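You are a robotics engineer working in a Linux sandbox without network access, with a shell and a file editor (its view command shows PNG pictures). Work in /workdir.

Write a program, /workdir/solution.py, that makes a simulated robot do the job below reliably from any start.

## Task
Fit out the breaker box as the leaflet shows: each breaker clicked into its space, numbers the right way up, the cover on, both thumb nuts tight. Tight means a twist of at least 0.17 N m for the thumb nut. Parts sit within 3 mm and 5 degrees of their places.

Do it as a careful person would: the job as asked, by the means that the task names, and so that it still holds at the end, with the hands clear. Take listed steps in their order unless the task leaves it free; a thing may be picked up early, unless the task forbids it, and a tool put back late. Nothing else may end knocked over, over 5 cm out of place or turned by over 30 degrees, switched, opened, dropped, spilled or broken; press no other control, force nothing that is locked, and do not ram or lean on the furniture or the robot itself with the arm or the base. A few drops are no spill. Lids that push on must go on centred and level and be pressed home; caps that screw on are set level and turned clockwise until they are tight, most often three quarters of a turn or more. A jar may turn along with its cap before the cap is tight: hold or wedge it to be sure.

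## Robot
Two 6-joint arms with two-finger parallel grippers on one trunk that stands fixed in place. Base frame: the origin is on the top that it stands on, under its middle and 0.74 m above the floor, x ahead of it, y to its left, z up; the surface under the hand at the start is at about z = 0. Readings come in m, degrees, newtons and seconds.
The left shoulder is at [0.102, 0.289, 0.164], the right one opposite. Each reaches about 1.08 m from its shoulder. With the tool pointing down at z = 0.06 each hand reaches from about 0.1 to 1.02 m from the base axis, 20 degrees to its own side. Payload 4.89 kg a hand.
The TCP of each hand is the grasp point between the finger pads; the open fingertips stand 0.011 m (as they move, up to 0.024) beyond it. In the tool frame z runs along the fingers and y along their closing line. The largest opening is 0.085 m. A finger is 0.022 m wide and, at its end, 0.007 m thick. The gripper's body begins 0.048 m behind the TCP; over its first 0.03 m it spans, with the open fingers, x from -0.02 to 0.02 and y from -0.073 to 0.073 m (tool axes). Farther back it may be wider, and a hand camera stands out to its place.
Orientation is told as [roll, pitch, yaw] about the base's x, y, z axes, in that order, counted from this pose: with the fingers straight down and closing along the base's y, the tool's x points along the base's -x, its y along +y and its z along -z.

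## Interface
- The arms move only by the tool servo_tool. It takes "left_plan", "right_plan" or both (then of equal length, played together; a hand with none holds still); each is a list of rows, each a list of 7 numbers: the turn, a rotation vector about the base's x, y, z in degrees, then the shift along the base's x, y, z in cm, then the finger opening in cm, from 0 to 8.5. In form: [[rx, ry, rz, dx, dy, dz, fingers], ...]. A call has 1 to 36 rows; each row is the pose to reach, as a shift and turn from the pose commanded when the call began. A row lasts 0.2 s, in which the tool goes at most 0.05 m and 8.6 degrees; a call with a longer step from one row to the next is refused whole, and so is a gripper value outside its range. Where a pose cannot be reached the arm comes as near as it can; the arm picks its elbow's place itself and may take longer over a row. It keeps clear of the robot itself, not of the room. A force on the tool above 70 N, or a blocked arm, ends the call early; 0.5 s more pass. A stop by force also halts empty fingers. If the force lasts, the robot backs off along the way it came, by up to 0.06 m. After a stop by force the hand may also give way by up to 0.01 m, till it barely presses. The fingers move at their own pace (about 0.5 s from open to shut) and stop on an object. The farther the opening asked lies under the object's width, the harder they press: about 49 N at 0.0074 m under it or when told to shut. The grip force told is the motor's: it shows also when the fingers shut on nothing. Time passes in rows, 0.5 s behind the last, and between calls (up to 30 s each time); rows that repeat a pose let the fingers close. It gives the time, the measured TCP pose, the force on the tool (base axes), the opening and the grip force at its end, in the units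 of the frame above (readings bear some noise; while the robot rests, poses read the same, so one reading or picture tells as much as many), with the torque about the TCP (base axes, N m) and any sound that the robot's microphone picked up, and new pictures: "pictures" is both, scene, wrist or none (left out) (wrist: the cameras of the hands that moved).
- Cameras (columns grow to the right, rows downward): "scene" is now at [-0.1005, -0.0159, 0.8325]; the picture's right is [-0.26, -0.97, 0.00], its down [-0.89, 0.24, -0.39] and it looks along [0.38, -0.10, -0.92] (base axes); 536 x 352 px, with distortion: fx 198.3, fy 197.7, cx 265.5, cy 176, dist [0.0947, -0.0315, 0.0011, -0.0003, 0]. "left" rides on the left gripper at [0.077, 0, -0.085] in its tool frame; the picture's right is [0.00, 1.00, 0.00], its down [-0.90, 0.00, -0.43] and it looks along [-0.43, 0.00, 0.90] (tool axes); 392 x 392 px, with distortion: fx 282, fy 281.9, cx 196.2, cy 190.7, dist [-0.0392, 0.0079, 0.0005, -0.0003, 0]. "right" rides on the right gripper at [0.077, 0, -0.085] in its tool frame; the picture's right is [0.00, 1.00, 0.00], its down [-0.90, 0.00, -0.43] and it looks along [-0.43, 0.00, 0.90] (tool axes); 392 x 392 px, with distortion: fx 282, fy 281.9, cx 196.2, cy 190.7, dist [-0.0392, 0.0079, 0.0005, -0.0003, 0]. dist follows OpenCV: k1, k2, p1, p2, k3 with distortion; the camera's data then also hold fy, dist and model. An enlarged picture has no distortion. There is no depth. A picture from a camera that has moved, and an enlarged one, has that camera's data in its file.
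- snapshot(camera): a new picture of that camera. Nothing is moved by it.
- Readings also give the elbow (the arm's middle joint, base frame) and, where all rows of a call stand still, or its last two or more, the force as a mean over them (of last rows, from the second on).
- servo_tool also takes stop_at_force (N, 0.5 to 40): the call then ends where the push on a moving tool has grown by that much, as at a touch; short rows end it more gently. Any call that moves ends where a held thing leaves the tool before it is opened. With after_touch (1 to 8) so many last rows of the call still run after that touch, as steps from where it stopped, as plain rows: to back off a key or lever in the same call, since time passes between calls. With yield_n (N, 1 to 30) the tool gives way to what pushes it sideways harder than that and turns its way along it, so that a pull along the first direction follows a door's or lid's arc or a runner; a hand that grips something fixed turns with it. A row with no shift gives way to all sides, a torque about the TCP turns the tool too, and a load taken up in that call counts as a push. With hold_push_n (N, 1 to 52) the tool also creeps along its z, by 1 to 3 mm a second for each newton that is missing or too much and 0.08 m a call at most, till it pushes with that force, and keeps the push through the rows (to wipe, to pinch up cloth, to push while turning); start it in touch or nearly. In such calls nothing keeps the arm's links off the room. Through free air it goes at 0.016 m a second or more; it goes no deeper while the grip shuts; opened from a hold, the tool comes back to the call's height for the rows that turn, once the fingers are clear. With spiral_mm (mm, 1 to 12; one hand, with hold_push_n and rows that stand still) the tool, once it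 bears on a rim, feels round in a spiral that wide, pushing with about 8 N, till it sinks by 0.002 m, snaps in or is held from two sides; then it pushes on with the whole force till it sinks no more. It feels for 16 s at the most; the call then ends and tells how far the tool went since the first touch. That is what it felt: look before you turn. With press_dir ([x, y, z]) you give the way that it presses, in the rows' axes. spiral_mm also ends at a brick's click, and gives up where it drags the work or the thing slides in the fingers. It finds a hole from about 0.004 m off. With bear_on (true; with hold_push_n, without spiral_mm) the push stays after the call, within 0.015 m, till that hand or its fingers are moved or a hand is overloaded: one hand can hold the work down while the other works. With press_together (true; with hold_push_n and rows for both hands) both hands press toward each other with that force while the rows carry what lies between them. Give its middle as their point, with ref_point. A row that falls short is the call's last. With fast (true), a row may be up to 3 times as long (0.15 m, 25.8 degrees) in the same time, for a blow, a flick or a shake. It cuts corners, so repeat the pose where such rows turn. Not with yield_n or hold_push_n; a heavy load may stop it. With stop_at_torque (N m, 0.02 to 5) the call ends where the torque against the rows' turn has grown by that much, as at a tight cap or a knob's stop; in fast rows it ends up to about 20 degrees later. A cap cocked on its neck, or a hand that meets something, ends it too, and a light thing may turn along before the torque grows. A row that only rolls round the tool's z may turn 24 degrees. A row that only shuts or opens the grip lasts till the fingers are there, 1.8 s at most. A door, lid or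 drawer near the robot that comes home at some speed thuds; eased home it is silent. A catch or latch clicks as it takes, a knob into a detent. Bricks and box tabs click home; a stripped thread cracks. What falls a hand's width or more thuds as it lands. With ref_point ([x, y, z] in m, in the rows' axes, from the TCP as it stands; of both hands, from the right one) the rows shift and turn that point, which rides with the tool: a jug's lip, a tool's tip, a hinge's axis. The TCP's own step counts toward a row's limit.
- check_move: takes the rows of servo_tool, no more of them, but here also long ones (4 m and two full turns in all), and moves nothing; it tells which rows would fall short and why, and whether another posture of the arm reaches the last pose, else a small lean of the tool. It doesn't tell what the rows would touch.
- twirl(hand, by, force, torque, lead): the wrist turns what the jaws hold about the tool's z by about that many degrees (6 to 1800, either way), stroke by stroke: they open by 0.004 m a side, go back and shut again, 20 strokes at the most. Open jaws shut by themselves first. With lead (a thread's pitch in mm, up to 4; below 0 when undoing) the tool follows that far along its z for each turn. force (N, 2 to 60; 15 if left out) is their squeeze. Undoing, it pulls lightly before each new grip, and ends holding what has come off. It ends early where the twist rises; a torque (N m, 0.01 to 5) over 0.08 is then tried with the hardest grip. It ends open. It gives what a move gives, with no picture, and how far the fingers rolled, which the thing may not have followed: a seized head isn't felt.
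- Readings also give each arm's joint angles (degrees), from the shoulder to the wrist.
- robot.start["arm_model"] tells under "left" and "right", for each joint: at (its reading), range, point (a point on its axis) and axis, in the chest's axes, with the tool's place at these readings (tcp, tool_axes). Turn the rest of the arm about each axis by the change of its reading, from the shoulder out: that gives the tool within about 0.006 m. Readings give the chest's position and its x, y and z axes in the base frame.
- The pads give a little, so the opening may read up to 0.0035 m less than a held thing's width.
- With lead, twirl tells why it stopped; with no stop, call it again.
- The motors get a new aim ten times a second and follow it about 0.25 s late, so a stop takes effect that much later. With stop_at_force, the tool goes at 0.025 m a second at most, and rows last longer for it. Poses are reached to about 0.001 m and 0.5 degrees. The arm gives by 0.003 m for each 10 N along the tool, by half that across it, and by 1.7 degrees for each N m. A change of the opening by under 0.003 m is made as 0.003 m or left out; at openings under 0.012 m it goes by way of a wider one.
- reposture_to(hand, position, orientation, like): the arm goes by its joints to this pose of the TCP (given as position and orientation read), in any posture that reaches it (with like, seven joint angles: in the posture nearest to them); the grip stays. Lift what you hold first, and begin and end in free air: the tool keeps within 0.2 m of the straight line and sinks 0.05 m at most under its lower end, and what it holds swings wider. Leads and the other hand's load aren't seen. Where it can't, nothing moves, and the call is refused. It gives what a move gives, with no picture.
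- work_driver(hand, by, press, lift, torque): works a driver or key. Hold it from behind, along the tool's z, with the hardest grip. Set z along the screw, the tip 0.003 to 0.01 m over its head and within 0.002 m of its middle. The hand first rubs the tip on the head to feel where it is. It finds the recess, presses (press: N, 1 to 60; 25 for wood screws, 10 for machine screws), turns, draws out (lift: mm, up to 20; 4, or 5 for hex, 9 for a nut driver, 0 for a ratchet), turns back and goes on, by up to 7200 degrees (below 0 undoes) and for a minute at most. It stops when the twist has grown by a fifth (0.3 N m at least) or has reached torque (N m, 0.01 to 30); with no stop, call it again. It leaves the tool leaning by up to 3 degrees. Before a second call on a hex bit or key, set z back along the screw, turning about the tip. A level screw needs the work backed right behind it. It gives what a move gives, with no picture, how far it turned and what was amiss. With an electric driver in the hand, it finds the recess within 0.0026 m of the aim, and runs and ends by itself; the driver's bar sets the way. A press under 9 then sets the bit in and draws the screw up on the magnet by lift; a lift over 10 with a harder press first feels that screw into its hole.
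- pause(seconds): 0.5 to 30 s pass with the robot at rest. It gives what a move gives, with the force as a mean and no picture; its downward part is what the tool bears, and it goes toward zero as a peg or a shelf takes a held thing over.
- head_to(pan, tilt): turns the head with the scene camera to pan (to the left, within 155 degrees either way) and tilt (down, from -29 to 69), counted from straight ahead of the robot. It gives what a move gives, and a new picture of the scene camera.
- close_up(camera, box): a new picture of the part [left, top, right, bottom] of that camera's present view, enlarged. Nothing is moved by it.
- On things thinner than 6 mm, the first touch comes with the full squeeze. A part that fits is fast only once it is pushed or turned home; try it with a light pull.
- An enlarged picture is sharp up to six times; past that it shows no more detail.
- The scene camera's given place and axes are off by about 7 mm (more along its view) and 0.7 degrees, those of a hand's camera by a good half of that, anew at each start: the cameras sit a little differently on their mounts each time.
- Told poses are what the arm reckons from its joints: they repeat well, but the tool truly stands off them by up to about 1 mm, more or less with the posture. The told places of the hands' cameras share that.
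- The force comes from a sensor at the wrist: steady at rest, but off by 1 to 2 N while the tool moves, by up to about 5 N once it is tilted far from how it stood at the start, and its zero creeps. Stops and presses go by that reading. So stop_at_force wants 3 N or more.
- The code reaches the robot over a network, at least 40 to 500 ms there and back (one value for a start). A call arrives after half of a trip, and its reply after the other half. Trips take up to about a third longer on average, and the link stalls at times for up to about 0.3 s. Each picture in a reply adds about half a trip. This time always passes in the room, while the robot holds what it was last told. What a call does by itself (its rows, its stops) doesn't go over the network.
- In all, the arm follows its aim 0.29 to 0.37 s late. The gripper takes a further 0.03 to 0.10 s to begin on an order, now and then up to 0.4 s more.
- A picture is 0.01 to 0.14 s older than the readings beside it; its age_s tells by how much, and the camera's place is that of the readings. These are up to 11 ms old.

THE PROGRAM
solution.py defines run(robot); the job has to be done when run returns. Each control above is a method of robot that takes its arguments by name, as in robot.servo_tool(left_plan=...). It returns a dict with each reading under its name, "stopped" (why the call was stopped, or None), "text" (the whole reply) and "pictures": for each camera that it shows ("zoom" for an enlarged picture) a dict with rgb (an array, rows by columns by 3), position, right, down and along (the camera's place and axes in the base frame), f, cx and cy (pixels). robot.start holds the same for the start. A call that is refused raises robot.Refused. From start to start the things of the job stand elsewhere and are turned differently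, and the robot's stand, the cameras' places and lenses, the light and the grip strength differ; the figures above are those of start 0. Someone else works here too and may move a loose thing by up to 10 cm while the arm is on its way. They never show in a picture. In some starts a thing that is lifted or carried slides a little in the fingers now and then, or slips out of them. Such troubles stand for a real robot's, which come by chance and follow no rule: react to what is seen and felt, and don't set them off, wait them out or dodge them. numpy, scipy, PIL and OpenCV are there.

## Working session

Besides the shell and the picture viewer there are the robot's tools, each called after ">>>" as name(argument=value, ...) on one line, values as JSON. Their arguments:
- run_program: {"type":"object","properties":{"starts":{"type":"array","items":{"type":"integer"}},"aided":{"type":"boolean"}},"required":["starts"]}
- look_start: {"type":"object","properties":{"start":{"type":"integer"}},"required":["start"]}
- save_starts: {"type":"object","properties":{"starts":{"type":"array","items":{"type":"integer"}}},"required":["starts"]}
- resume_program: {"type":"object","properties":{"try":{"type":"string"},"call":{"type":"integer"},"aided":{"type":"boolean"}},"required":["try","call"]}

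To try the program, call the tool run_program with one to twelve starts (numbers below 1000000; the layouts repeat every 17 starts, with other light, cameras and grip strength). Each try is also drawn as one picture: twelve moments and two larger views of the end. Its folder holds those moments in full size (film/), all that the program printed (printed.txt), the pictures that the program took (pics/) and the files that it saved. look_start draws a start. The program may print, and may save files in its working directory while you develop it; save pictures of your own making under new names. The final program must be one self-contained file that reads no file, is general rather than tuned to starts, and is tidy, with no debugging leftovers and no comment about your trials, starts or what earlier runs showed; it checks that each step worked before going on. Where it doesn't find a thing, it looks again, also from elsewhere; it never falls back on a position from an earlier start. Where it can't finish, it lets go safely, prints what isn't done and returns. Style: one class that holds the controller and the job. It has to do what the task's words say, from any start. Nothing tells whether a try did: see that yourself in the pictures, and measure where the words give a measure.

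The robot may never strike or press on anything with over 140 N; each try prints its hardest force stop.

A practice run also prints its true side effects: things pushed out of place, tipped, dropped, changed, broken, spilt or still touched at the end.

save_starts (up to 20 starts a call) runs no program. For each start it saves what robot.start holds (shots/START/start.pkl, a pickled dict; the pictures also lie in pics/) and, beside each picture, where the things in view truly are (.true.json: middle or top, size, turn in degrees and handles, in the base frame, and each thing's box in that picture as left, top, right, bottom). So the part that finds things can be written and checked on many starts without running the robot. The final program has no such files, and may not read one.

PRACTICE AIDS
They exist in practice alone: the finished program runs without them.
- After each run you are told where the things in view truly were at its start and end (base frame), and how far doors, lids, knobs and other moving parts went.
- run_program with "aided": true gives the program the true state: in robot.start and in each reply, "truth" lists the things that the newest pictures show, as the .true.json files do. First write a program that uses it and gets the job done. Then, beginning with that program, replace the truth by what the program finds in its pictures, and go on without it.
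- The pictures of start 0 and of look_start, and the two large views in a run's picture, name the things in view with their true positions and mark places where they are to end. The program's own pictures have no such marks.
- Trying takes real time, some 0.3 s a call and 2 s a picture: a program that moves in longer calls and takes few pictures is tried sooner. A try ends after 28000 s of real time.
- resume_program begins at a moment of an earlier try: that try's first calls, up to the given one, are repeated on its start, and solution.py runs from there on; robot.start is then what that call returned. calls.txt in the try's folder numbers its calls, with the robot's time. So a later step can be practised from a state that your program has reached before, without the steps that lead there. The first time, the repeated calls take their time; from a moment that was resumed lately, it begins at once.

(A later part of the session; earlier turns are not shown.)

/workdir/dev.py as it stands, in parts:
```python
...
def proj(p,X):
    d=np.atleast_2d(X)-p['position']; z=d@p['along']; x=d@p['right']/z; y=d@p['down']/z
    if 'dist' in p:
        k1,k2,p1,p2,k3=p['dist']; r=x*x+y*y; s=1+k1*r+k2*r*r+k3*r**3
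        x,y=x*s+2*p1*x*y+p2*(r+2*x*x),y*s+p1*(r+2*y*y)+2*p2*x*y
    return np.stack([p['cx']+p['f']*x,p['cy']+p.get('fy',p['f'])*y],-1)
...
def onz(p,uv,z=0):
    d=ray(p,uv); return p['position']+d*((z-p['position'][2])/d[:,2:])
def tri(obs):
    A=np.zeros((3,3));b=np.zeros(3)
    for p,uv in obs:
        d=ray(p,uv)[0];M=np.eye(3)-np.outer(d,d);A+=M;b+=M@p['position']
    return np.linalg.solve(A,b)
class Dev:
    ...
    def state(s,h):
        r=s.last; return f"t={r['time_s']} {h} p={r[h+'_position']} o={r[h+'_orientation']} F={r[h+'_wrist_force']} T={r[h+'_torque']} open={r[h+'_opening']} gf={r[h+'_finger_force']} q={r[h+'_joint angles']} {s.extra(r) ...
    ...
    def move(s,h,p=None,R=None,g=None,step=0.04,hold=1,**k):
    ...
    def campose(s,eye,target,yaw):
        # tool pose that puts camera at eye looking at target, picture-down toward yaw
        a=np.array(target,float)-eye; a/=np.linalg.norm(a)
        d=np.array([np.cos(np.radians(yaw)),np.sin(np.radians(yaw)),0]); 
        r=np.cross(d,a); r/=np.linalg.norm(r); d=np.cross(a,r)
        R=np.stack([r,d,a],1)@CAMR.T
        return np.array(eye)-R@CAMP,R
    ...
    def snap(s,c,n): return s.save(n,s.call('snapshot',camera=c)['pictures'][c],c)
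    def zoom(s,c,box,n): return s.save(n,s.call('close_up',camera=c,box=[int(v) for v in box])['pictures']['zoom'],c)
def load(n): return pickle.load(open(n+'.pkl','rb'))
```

>>> run_program(starts=[0])

```text
start 0: the program ran to its end; ended at 26 s after 18 calls; force stops 0; side effects: none; picture: runs/004_start0/film.png
truly, at the start (base frame, m): breaker box middle [0.256, -0.09, 0.034], turned -87.0 degrees; slotted steel cover middle [0.298, -0.455, 0.036], turned -95.0 degrees; ground-fault breaker middle [0.156, 0.144, 0.044], turned -93.0 degrees; single breaker middle [0.343, 0.349, 0.017], turned 55.0 degrees; double breaker middle [0.156, 0.287, 0.034], turned 166.0 degrees; ground-fault breaker middle [0.285, 0.269, 0.021], turned 39.0 degrees; single breaker middle [0.341, 0.132, 0.018], turned -3.0 degrees; single breaker middle [0.132, 0.212, 0.021], turned 140.0 degrees; ground-fault breaker middle [0.269, 0.189, 0.044], turned -93.0 degrees; thumb nut middle [0.122, -0.283, 0.008], turned 161.0 degrees; leaflet middle [0.51, -0.1, 0.133], turned -90.0 degrees
truly, at the end (base frame, m): breaker box middle [0.256, -0.09, 0.034], turned -87.0 degrees; slotted steel cover middle [0.298, -0.455, 0.036], turned -95.0 degrees; ground-fault breaker middle [0.156, 0.144, 0.044], turned -93.0 degrees; single breaker middle [0.343, 0.349, 0.017], turned 55.0 degrees; double breaker middle [0.156, 0.287, 0.034], turned 166.0 degrees; ground-fault breaker middle [0.285, 0.269, 0.021], turned 39.0 degrees; single breaker middle [0.341, 0.132, 0.018], turned -3.0 degrees; single breaker middle [0.132, 0.212, 0.021], turned 140.0 degrees; ground-fault breaker middle [0.269, 0.189, 0.044], turned -93.0 degrees; thumb nut middle [0.013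, -0.298, 0.008], turned 171.0 degrees; cover board middle [0.269, -0.453, 0.012], turned -95.0 degrees; leaflet middle [0.51, -0.1, 0.133], turned -90.0 degrees
.9, -52.4, 0.0, 131.4, 78.9, 89.9, -41.9] ["right hand out of reach, approached as far as the arm can: row 7 (row 7: the arm would meet the robot's body; short by 0.033 m and 0.0 degrees)", "right joints allow a turn about the tool's z of: [210.0, -130.0]"]
move left [0.35 0.4  0.35] ["left joints allow a turn about the tool's z of: [150.0, -190.0]"]
move left [0.315 0.106 0.489] ["left joints allow a turn about the tool's z of: [140.0, -200.0]"]
t=9.1 left p=[0.3148, 0.1067, 0.489] o=[-0.2, -42.2, -54.7] F=[-0.7, 0.0, -0.6] T=[-0.07, -0.12, 0.07] open=0.0853 gf=0.1 q=[14.6, -37.2, 0.0, 111.0, 108.4, 64.2, -32.0] ["left joints allow a turn about the tool's z of: [140.0, -200.0]"]
move left [0.478 0.189 0.489] ["left joints allow a turn about the tool's z of: [90.0, -260.0]"]
t=11.1 left p=[0.4777, 0.1893, 0.4893] o=[0.0, -42.6, -76.1] F=[-0.4, 0.6, -0.5] T=[-0.15, -0.08, 0.03] open=0.0853 gf=0.0 q=[-9.7, -16.5, 0.0, 93.3, 80.8, 47.6, -84.2] ["left joints allow a turn about the tool's z of: [90.0, -260.0]"]
move left [0.351 0.198 0.366] ["left joints allow a turn about the tool's z of: [80.0, -270.0]"]
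t=13.1 left p=[0.3504, 0.1989, 0.3671] o=[-0.1, -56.0, -63.4] F=[-0.3, -0.4, -0.3] T=[-0.01, -0.09, 0.06] open=0.0853 gf=0.0 q=[-29.1, -50.6, 0.0, 129.5, 74.9, 34.1, -94.7] ["left joints allow a turn about the tool's z of: [80.0, -270.0]"]
move left [0.369 0.4   0.458] ["left joints allow a turn about the tool's z of: [150.0, -190.0]"]
t=16.3 left p=[0.3687, 0.4002, 0.4585] o=[0.0, 5.4, 0.0] F=[0.1, -0.1, -0.3] T=[0.02, 0.0, 0.01] open=0.0853 gf=0.0 q=[-20.4, -21.9, 0.0, 89.4, 62.5, 91.8, -20.3] ["left joints allow a turn about the tool's z of: [150.0, -190.0]"]
move left [0.3 0.7 0.3] ["left joints allow a turn about the tool's z of: [100.0, -240.0]"]
t=19.1 left p=[0.2995, 0.7003, 0.3001] o=[-0.2, 0.1, -0.1] F=[0.3, 0.0, -0.2] T=[0.01, 0.03, 0.01] open=0.0853 gf=0.0 q=[-70.8, -20.2, 0.0, 113.2, 92.7, 90.0, -70.9] ["left joints allow a turn about the tool's z of: [100.0, -240.0]"]
{'stopped': None, 'text': 'left hand would fall short: row 1 (row 1: joint 6 at its end (1 is at the shoulder); short by 0.053 m and 17.0 degrees; another posture of the arm reaches the last pose)', 'left hand would fall short': 'row 1 (row 1: joint 6 at its end (1 is at the shoulder); short by 0.053 m and 17.0 degrees; another posture of the arm reaches the last pose)', 'pictures': {}}
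{'stopped': None, 'text': 'every row is in reach', 'every row is in reach': '', 'pictures': {}}
```

```bash
cd /workdir/runs/004_start0; head -5 printed.txt | cut -c1-600; python3 -c "
import cv2,numpy as np
a=np.vstack([np.hstack([cv2.imread(f's{i}.png') for i in r]) for r in([0,1],[2,3])])
cv2.imwrite('/workdir/tmp/a.png',cv2.resize(a,None,fx=1.7,fy=1.7,interpolation=cv2.INTER_CUBIC))
a=np.vstack([np.hstack([cv2.imread(f'l{i}.png')[::-1,::-1] for i in r]) for r in([0,1],[2,3])])
cv2.imwrite('/workdir/tmp/b.png',cv2.resize(a,None,fx=2,fy=2,interpolation=cv2.INTER_CUBIC))
"
```

```text
move right [ 0.33 -0.2   0.3 ] ["right joints allow a turn about the tool's z of: [150.0, -190.0]"]
t=1.9 right p=[0.3295, -0.1998, 0.3001] o=[0.0, 0.0, 0.0] F=[-0.1, 0.1, -0.1] T=[-0.02, -0.02, 0.01] open=0.0853 gf=0.0 q=[16.6, -23.7, 0.0, 115.3, 91.7, 90.0, 16.6] ["right joints allow a turn about the tool's z of: [150.0, -190.0]"]
move right [ 0.25 -0.45  0.25] ["right hand out of reach, approached as far as the arm can: row 7 (row 7: the arm would meet the robot's body; short by 0.033 m and 0.0 degrees)", "right joints allow a turn about the tool's z of: [210.0, -130.0]"]
t=4.0 right p=[0.2598, -0.4188, 0.2563] o=[0.1, 0.0, 0.0] F=[0.4, -0.1, -0.3] T=[0.0, 0.06, 0.0] open=0.0853 gf=0.0 q=[-41.9, -52.4, 0.0, 131.4, 78.9, 89.9, -41.9] ["right hand out of reach, approached as far as the arm can: row 7 (row 7: the arm would meet the robot's body; short by 0.033 m and 0.0 degrees)", "right joints allow a turn about the tool's z of: [210.0, -130.0]"]
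move left [0.35 0.4  0.35] ["left joints allow a turn about the tool's z of: [150.0, -190.0]"]
```

View /workdir/tmp/a.png

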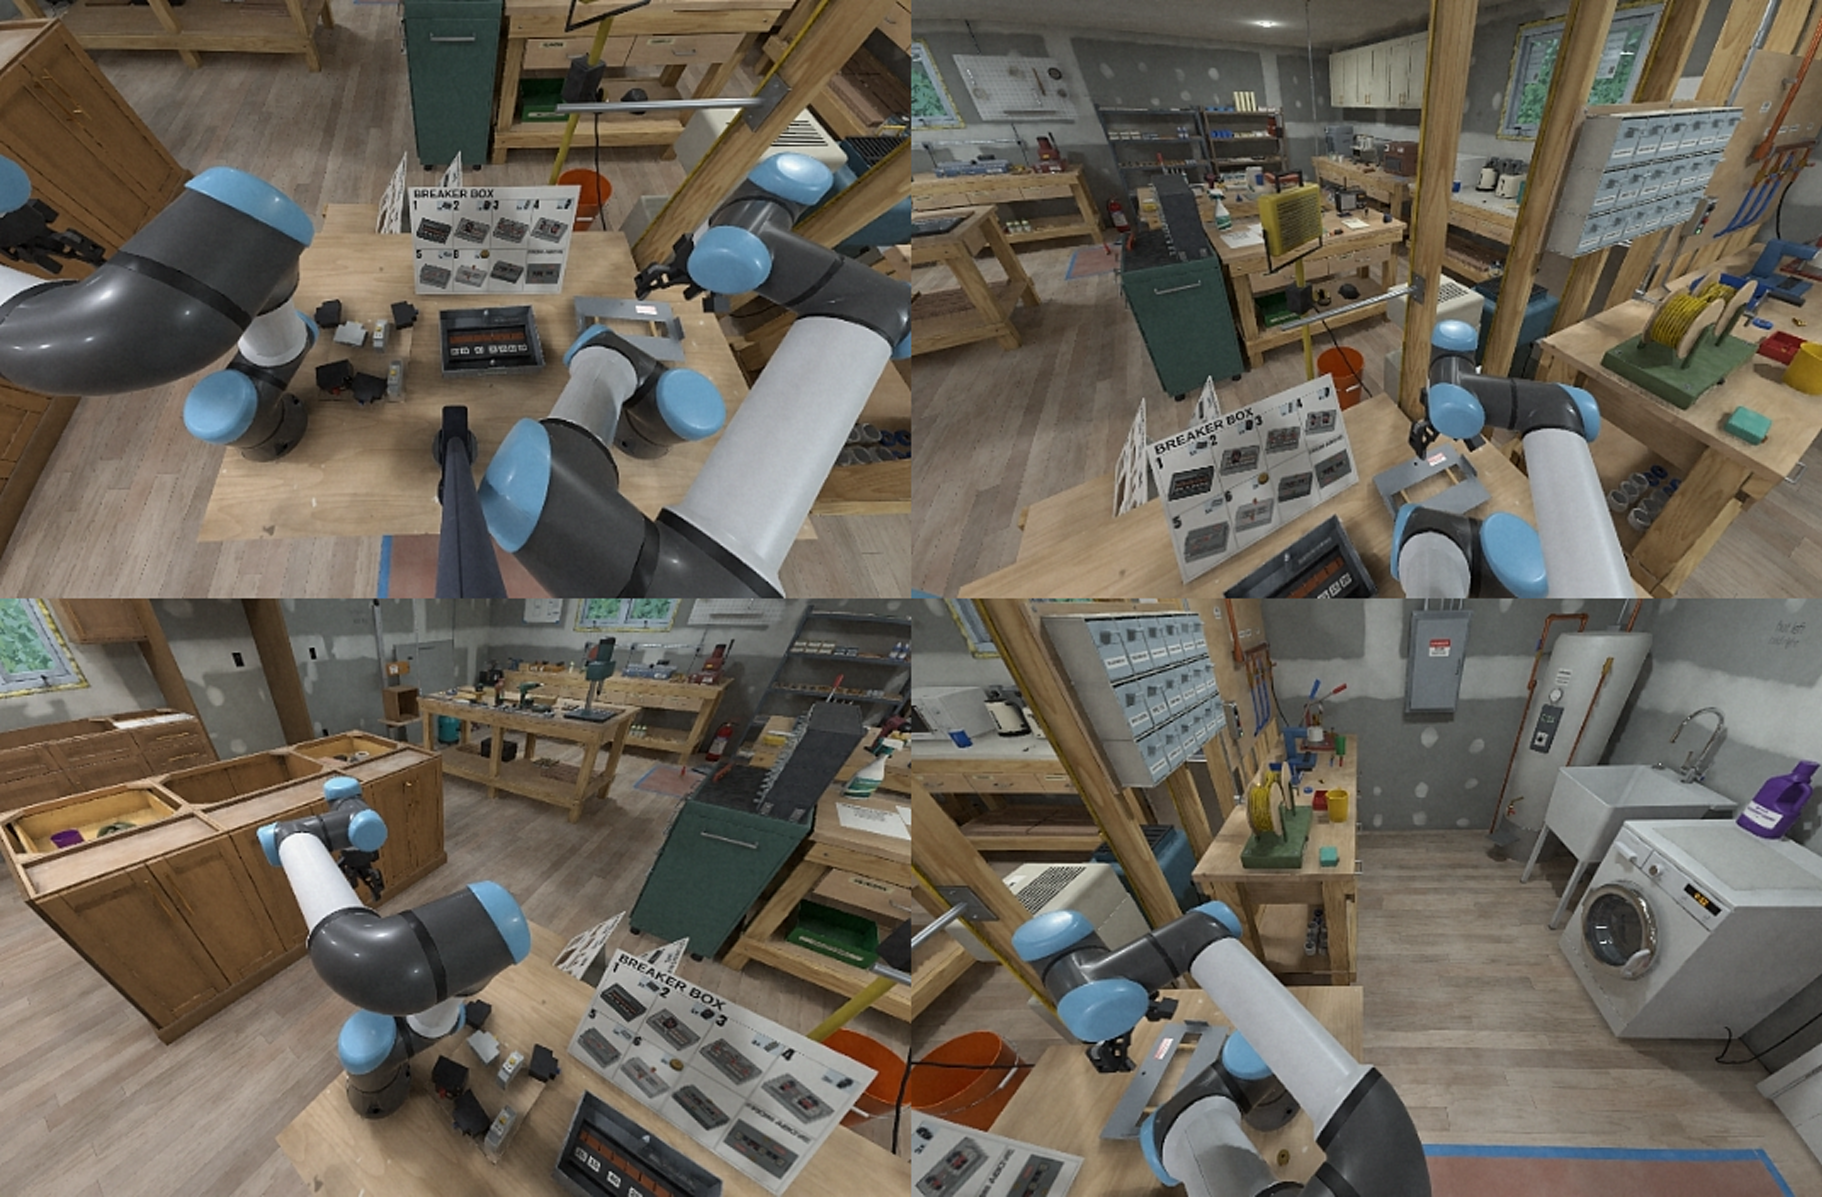

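View /workdir/tmp/b.png

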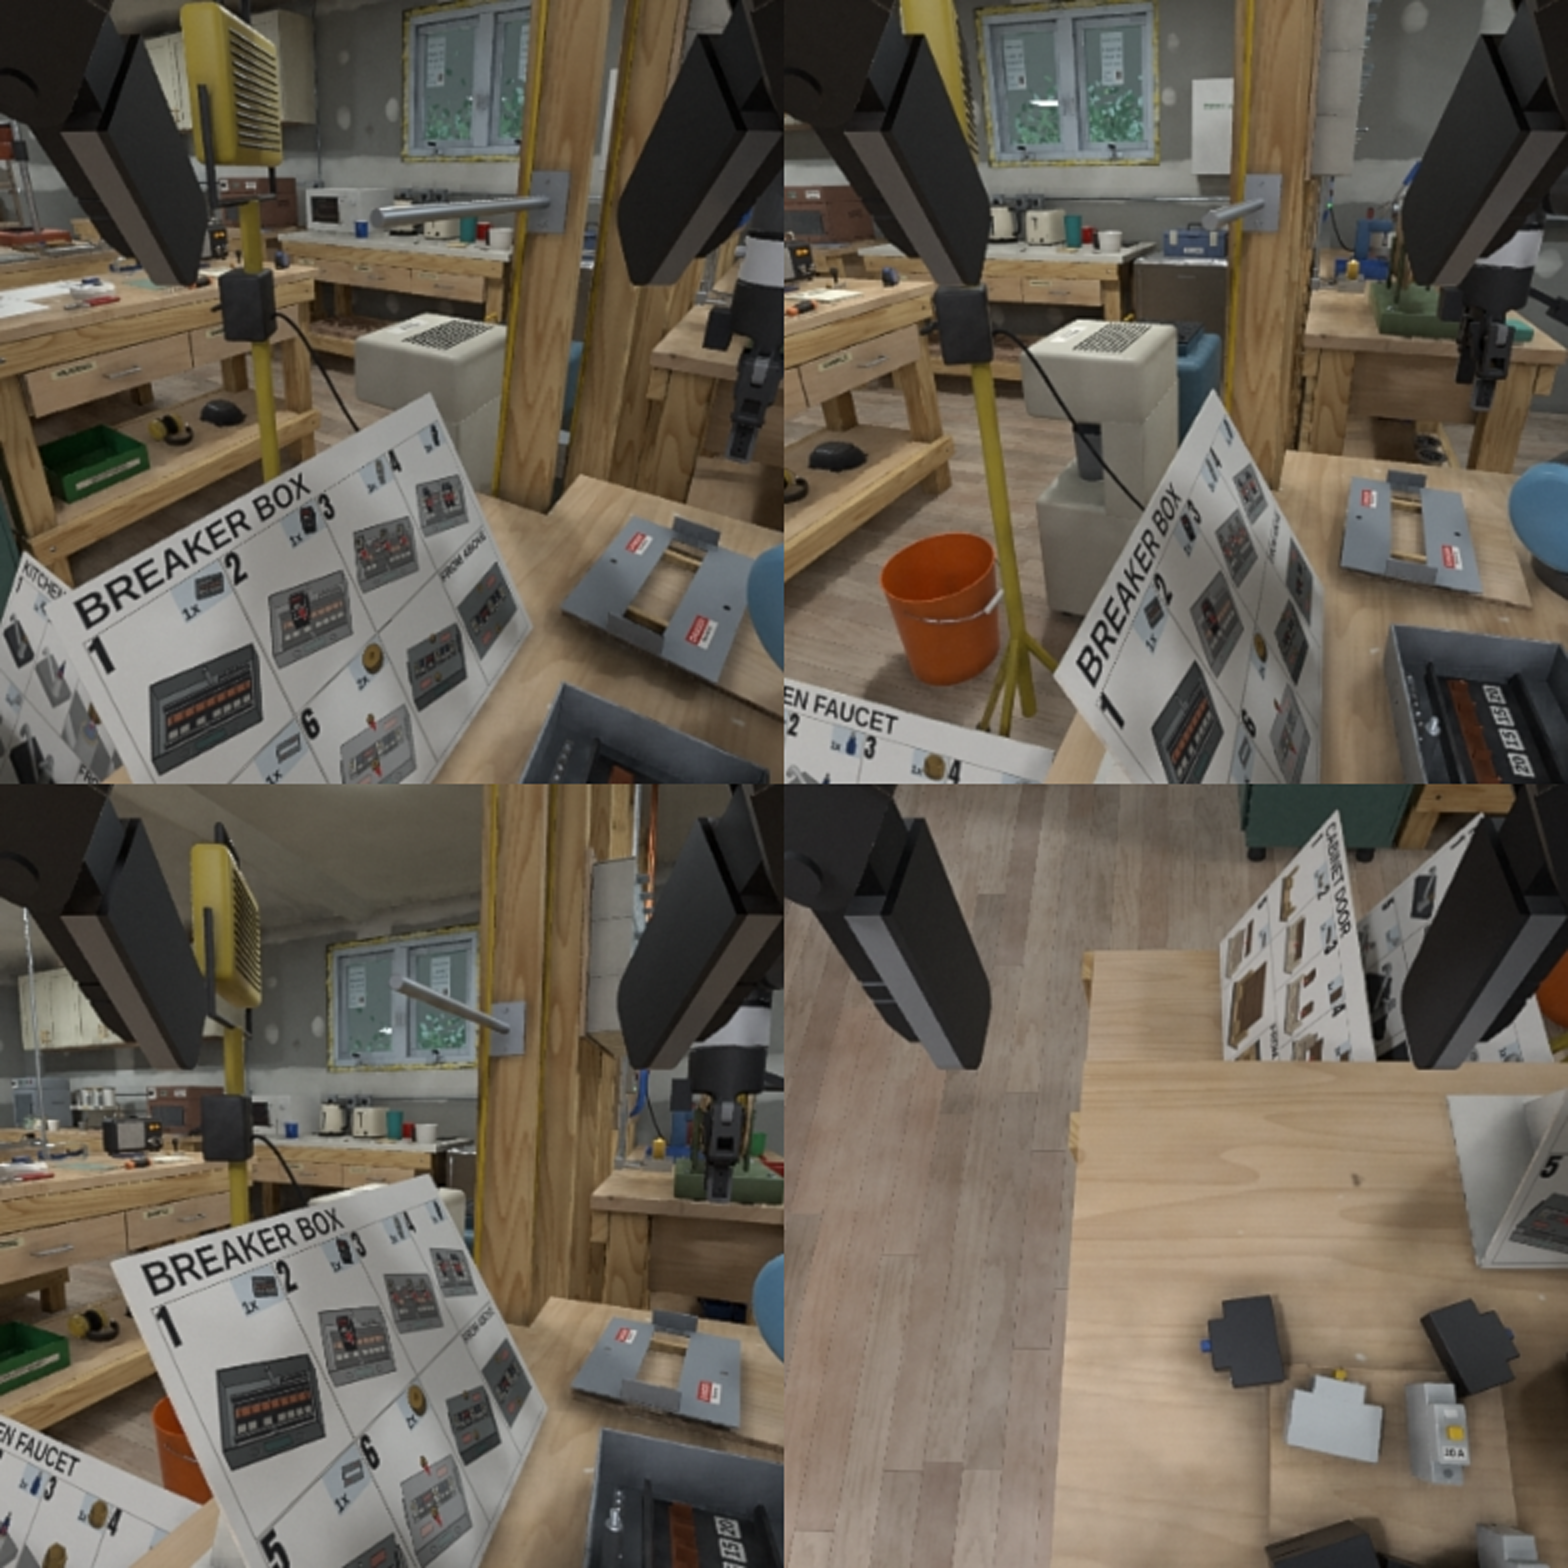

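```bash
cd /workdir; python3 -c "
from dev import *
np.set_printoptions(precision=3,suppress=True)
P=[load(f'runs/004_start0/l{i}') for i in range(4)]
f=lambda X,Y:(391-(X%784)/2,391-(Y%784)/2)
print('rod tip',tri([(P[0],f(378,216)),(P[1],f(1208,221)),(P[2],f(398,985))]))
print('rod base',tri([(P[0],f(548,203)),(P[1],f(1262,202)),(P[2],f(507,1027))]))
print('leaf top R',tri([(P[0],f(430,395)),(P[1],f(1215,391)),(P[2],f(433,1176))]))
print('leaf top L',tri([(P[0],f(52,597)),(P[1],f(1056,680)),(P[2],f(112,1261))]))
print('leaf bot R',tri([(P[0],f(533,629)),(P[1],f(1323,608)),(P[2],f(547,1415))]))
print('table corner',tri([(P[0],f(581,476)),(P[1],f(1287,451)),(P[2],f(550,1297))]))
print('tbl',onz(P[3],[f(1083,1063),f(1055,1540),f(1450,1097),f(1478,1265)]))
S=load('runs/004_start0/s0')
print(onz(S,np.array([[197,540],[325,232],[626,232],[815,538],[455,445]])/1.7))
print('cab',tri([(load('runs/004_start0/s2'),(57/1.7,(893-598)/1.7)),(S,(0,160/1.7))]))
S=load('runs/004_start0/s2'); print(onz(S,np.array([[165,1040-598],[445,860-598]])/1.7,-0.74))
"

```

```text
rod tip [ 0.544 -0.207  0.462]
rod base [ 0.532 -0.571  0.461]
leaf top R [ 0.55  -0.313  0.262]
leaf top L [0.559 0.107 0.265]
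leaf bot R [ 0.399 -0.301 -0.002]
table corner [ 0.471 -0.706 -0.002]
tbl [[0.647 0.502 0.   ]
 [0.176 0.502 0.   ]
 [0.603 0.092 0.   ]
 [0.414 0.096 0.   ]]
[[-0.147  0.496  0.   ]
 [ 0.644  0.404  0.   ]
 [ 0.642 -0.553  0.   ]
 [-0.141 -0.707  0.   ]
 [ 0.012 -0.008  0.   ]]
cab [-0.089  0.009  0.864]
[[-0.308  1.653 -0.74 ]
 [ 1.719  1.653 -0.74 ]]
```

```bash
cd /workdir; sed -i 's/if not l.startswith((.left_.,.right_.,.chest.,.head.,.time_s.,.truth.))\]/if not l.startswith(("left_","right_","chest","head","time_s","truth")) and "joints allow" not in l]/' dev.py; grep -n "def extra" -A1 dev.py
cat > solution.py <<'E'
import sys; sys.path.insert(0,'/workdir')
from dev import *
def run(robot):
    d=Dev(robot)
    def view(h,t,dist,az,el,name,yaw=None,zs=()):
        t=np.array(t,float); a=np.radians(az); e=np.radians(el)
        eye=t+dist*np.array([-np.cos(a)*np.sin(e),-np.sin(a)*np.sin(e),np.cos(e)])
        p,R=d.campose(eye,t,az if yaw is None else yaw)
        d.move(h,p,R,hold=2); print(name,d.state(h)); pic=d.snap(h,name)
        for j,(X,s) in enumerate(zs):
            c=proj(pic,X)[0]; w=s*282/((np.array(X)-pic['position'])@pic['along'])/2
            b=np.array([c[0]-w,c[1]-w,c[0]+w,c[1]+w])
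            if b.min()<0 or b.max()>392: b=np.clip(b,0,392)
            if b[2]-b[0]>10 and b[3]-b[1]>10: d.zoom(h,b,f'{name}_{j}')
    d.move('right',[0.36,-0.2,0.30]); d.move('right',[0.36,-0.45,0.20])
    d.move('left',[0.40,0.30,0.30])
    B=np.array([0.256,-0.09,0.03])
    zs=[(B+[0,0.065,0],0.16),(B+[0,-0.065,0],0.16)]
    for i,(az,el) in enumerate([(0,0),(0,30),(-60,35),(-120,35),(-170,25),(60,20)]):
        view('left',B,0.30,az,el,f'box{i}',zs=zs)
    G=[0.269,0.189,0.045]; G2=[0.285,0.269,0.025]; S=[0.343,0.349,0.02]; D=[0.156,0.287,0.035]; S2=[0.341,0.132,0.02]
    for i,(az,el) in enumerate([(0,10),(-60,35),(-120,35),(-170,40),(60,30)]):
        view('left',[0.27,0.23,0.02],0.30,az,el,f'brk{i}',zs=[(G,0.11),(G2,0.11),(S,0.11),(D,0.11),(S2,0.11)])
    d.move('left',[0.40,0.30,0.30],[0,0,0])
    C=np.array([0.298,-0.455,0.03])
    d.move('right',[0.36,-0.3,0.20])
    for i,(az,el) in enumerate([(0,0),(-60,30),(-120,30),(60,20)]):
        view('right',C+[0.0,0.03,0],0.30,az,el,f'cov{i}',zs=[(C+[0,0.08,0],0.16),(C+[0,-0.065,0],0.16)])
E
```

```text
39:    def extra(s,r):
40-        return [l for l in r['text'].split('\n') if not l.startswith(("left_","right_","chest","head","time_s","truth")) and "joints allow" not in l]
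```

>>> run_program(starts=[0])

```text
start 0: the program ran to its end; ended at 47 s after 75 calls; force stops 0; side effects: none; picture: runs/005_start0/film.png
truly, at the start (base frame, m): breaker box middle [0.256, -0.09, 0.034], turned -87.0 degrees; slotted steel cover middle [0.298, -0.455, 0.036], turned -95.0 degrees; ground-fault breaker middle [0.156, 0.144, 0.044], turned -93.0 degrees; single breaker middle [0.343, 0.349, 0.017], turned 55.0 degrees; double breaker middle [0.156, 0.287, 0.034], turned 166.0 degrees; ground-fault breaker middle [0.285, 0.269, 0.021], turned 39.0 degrees; single breaker middle [0.341, 0.132, 0.018], turned -3.0 degrees; single breaker middle [0.132, 0.212, 0.021], turned 140.0 degrees; ground-fault breaker middle [0.269, 0.189, 0.044], turned -93.0 degrees; thumb nut middle [0.122, -0.283, 0.008], turned 161.0 degrees; leaflet middle [0.51, -0.1, 0.133], turned -90.0 degrees
truly, at the end (base frame, m): breaker box middle [0.256, -0.09, 0.034], turned -87.0 degrees; slotted steel cover middle [0.298, -0.455, 0.036], turned -95.0 degrees; ground-fault breaker middle [0.156, 0.144, 0.044], turned -93.0 degrees; single breaker middle [0.343, 0.349, 0.017], turned 55.0 degrees; double breaker middle [0.156, 0.287, 0.034], turned 166.0 degrees; ground-fault breaker middle [0.285, 0.269, 0.021], turned 39.0 degrees; single breaker middle [0.341, 0.132, 0.018], turned -3.0 degrees; single breaker middle [0.132, 0.212, 0.021], turned 140.0 degrees; ground-fault breaker middle [0.269, 0.189, 0.044], turned -93.0 degrees; thumb nut middle [0.122, -0.283, 0.008], turned 161.0 degrees; cover board middle [0.269, -0.453, 0.012], turned -95.0 degrees; leaflet middle [0.51, -0.1, 0.133], turned -90.0 degrees; breaker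 board middle [0.215, 0.221, 0.005], turned -93.0 degrees
ow 1 (row 1: joint 6 at its end (1 is at the shoulder); short by 0.009 m and 7.0 degrees)']
move left [0.311 0.301 0.195] ['left hand out of reach, approached as far as the arm can: row 1 (row 1: joint 6 at its end (1 is at the shoulder); short by 0.011 m and 7.0 degrees)']
brk2 t=27.2 left p=[0.2721, -0.0983, 0.2183] o=[1.2, 3.0, 131.0] F=[0.4, 0.1, -0.3] T=[-0.01, 0.06, 0.01] open=0.0853 gf=0.1 q=[53.5, 8.1, 0.0, 101.3, 112.5, 89.1, -175.5] ['left hand out of reach, approached as far as the arm can: row 1 (row 1: joint 6 at its end (1 is at the shoulder); short by 0.011 m and 7.0 degrees)']
move left [0.365 0.247 0.187] ['left hand out of reach, approached as far as the arm can: row 1 (row 1: joint 6 at its end (1 is at the shoulder); short by 0.011 m and 7.0 degrees)']
brk3 t=28.5 left p=[0.2717, -0.0992, 0.2183] o=[1.2, 3.0, 131.0] F=[0.6, -0.1, -0.3] T=[0.01, 0.09, 0.0] open=0.0853 gf=0.1 q=[53.6, 8.2, 0.0, 101.2, 112.5, 89.1, -175.4] ['left hand out of reach, approached as far as the arm can: row 1 (row 1: joint 6 at its end (1 is at the shoulder); short by 0.011 m and 7.0 degrees)']
move left [0.237 0.172 0.201] ['left hand out of reach, approached as far as the arm can: row 1 (row 1: joint 6 at its end (1 is at the shoulder); short by 0.007 m and 7.0 degrees)']
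brk4 t=29.9 left p=[0.2704, -0.1001, 0.218] o=[0.7, 2.7, 131.0] F=[0.5, -0.3, -0.3] T=[0.04, 0.07, 0.01] open=0.0853 gf=0.1 q=[53.9, 8.4, 0.0, 100.8, 112.1, 89.5, -175.1] ['left hand out of reach, approached as far as the arm can: row 1 (row 1: joint 6 at its end (1 is at the shoulder); short by 0.007 m and 7.0 degrees)']
move left [0.4 0.3 0.3] ['left hand out of reach, approached as far as the arm can: row 1 (row 1: joint 6 at its end (1 is at the shoulder); short by 0.028 m and 8.0 degrees)']
cov0 t=34.9 right p=[0.3309, -0.4249, 0.2202] o=[0.1, 25.4, -0.1] F=[0.1, -0.4, -0.2] T=[0.05, 0.03, 0.01] open=0.0853 gf=0.1 q=[-21.8, -16.8, 0.0, 120.3, 79.7, 99.0, -19.8] []
cov1 t=38.1 right p=[0.265, -0.3675, 0.2113] o=[0.2, -4.6, -59.9] F=[0.4, 0.0, 0.0] T=[0.01, 0.06, 0.01] open=0.0853 gf=0.1 q=[-21.0, -52.0, 0.0, 139.0, 90.8, 92.7, 38.8] []
cov2 t=41.0 right p=[0.3316, -0.3674, 0.2113] o=[0.0, -4.5, -119.9] F=[-0.1, 0.4, -0.3] T=[-0.05, -0.02, 0.0] open=0.0853 gf=0.0 q=[-13.8, -32.7, 0.0, 132.5, 98.5, 94.3, 106.2] []
cov3 t=47.0 right p=[0.281, -0.4541, 0.2197] o=[-0.1, 5.6, 60.1] F=[-0.1, 0.3, -0.3] T=[-0.03, -0.02, 0.02] open=0.0853 gf=0.1 q=[-38.5, -45.2, 0.0, 135.9, 91.6, 95.5, -98.6] []
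```

```bash
cd /workdir/runs/005_start0; grep "^box" printed.txt | cut -c1-250; cat > /workdir/mont.py <<'E'
import sys,cv2,numpy as np
# mont.py out cols scale files...
out,cols,sc=sys.argv[1],int(sys.argv[2]),float(sys.argv[3])
ims=[]
for f in sys.argv[4:]:
    im=cv2.imread(f)
    if im is None: continue
    im=cv2.resize(im,None,fx=sc,fy=sc,interpolation=cv2.INTER_CUBIC if sc>1 else cv2.INTER_AREA)
    cv2.putText(im,'/'.join(f.split('/')[-3:])[:-4].replace('runs/','').replace('/pics',''),(3,14),0,0.45,(0,255,255),1); ims.append(im)
h=max(i.shape[0] for i in ims);w=max(i.shape[1] for i in ims)
ims=[cv2.copyMakeBorder(i,0,h-i.shape[0],0,w-i.shape[1],0) for i in ims]
while len(ims)%cols: ims.append(ims[0]*0)
cv2.imwrite(out,np.vstack([np.hstack(ims[i:i+cols]) for i in range(0,len(ims),cols)]))
E
python3 /workdir/mont.py /workdir/tmp/a.png 3 1.6 box0*.png box1*.png box2*.png;  python3 /workdir/mont.py /workdir/tmp/b.png 3 1.4 cov0*.png cov1*.png cov2*.png
```

```text
box0 t=9.7 left p=[0.2887, -0.09, 0.2203] o=[0.2, 25.3, -0.1] F=[1.8, 0.6, 0.7] T=[-0.06, 0.19, 0.04] open=0.0853 gf=0.1 q=[44.3, 16.5, 0.0, 88.3, 85.9, 72.8, 41.3] []
box1 t=11.9 left p=[0.1892, -0.0901, 0.2118] o=[0.0, -4.6, -0.1] F=[0.1, -0.1, -0.3] T=[0.03, 0.01, 0.02] open=0.0853 gf=0.1 q=[63.0, 5.0, 0.0, 105.6, 112.7, 94.1, 62.7] []
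box2 t=14.8 left p=[0.2147, -0.0184, 0.2052] o=[0.0, -9.3, -60.0] F=[0.0, -0.2, -0.6] T=[0.0, -0.03, 0.01] open=0.0853 gf=0.2 q=[53.2, -7.1, 0.0, 120.9, 123.0, 88.9, -6.7] []
box3 t=17.8 left p=[0.2969, -0.0185, 0.2046] o=[-0.3, -9.4, -119.8] F=[0.0, -0.1, -0.1] T=[0.01, 0.0, 0.01] open=0.0853 gf=0.1 q=[41.3, -0.3, 0.0, 112.5, 113.8, 80.7, -78.4] []
box4 t=20.6 left p=[0.3053, -0.0812, 0.2168] o=[0.0, 0.2, -170.0] F=[-0.2, 0.0, -0.4] T=[0.0, -0.02, 0.01] open=0.0853 gf=0.1 q=[50.1, 9.4, 0.0, 99.1, 108.7, 90.2, -119.9] []
box5 t=23.3 left p=[0.2735, -0.0994, 0.2183] o=[1.4, 2.6, 131.5] F=[0.5, 0.1, 0.0] T=[-0.02, 0.06, 0.01] open=0.0853 gf=0.2 q=[53.3, 8.5, 0.0, 100.8, 112.0, 88.8, -175.2] ['left hand out of reach, approached as far as the arm can: row 9 (row 9: joint
```

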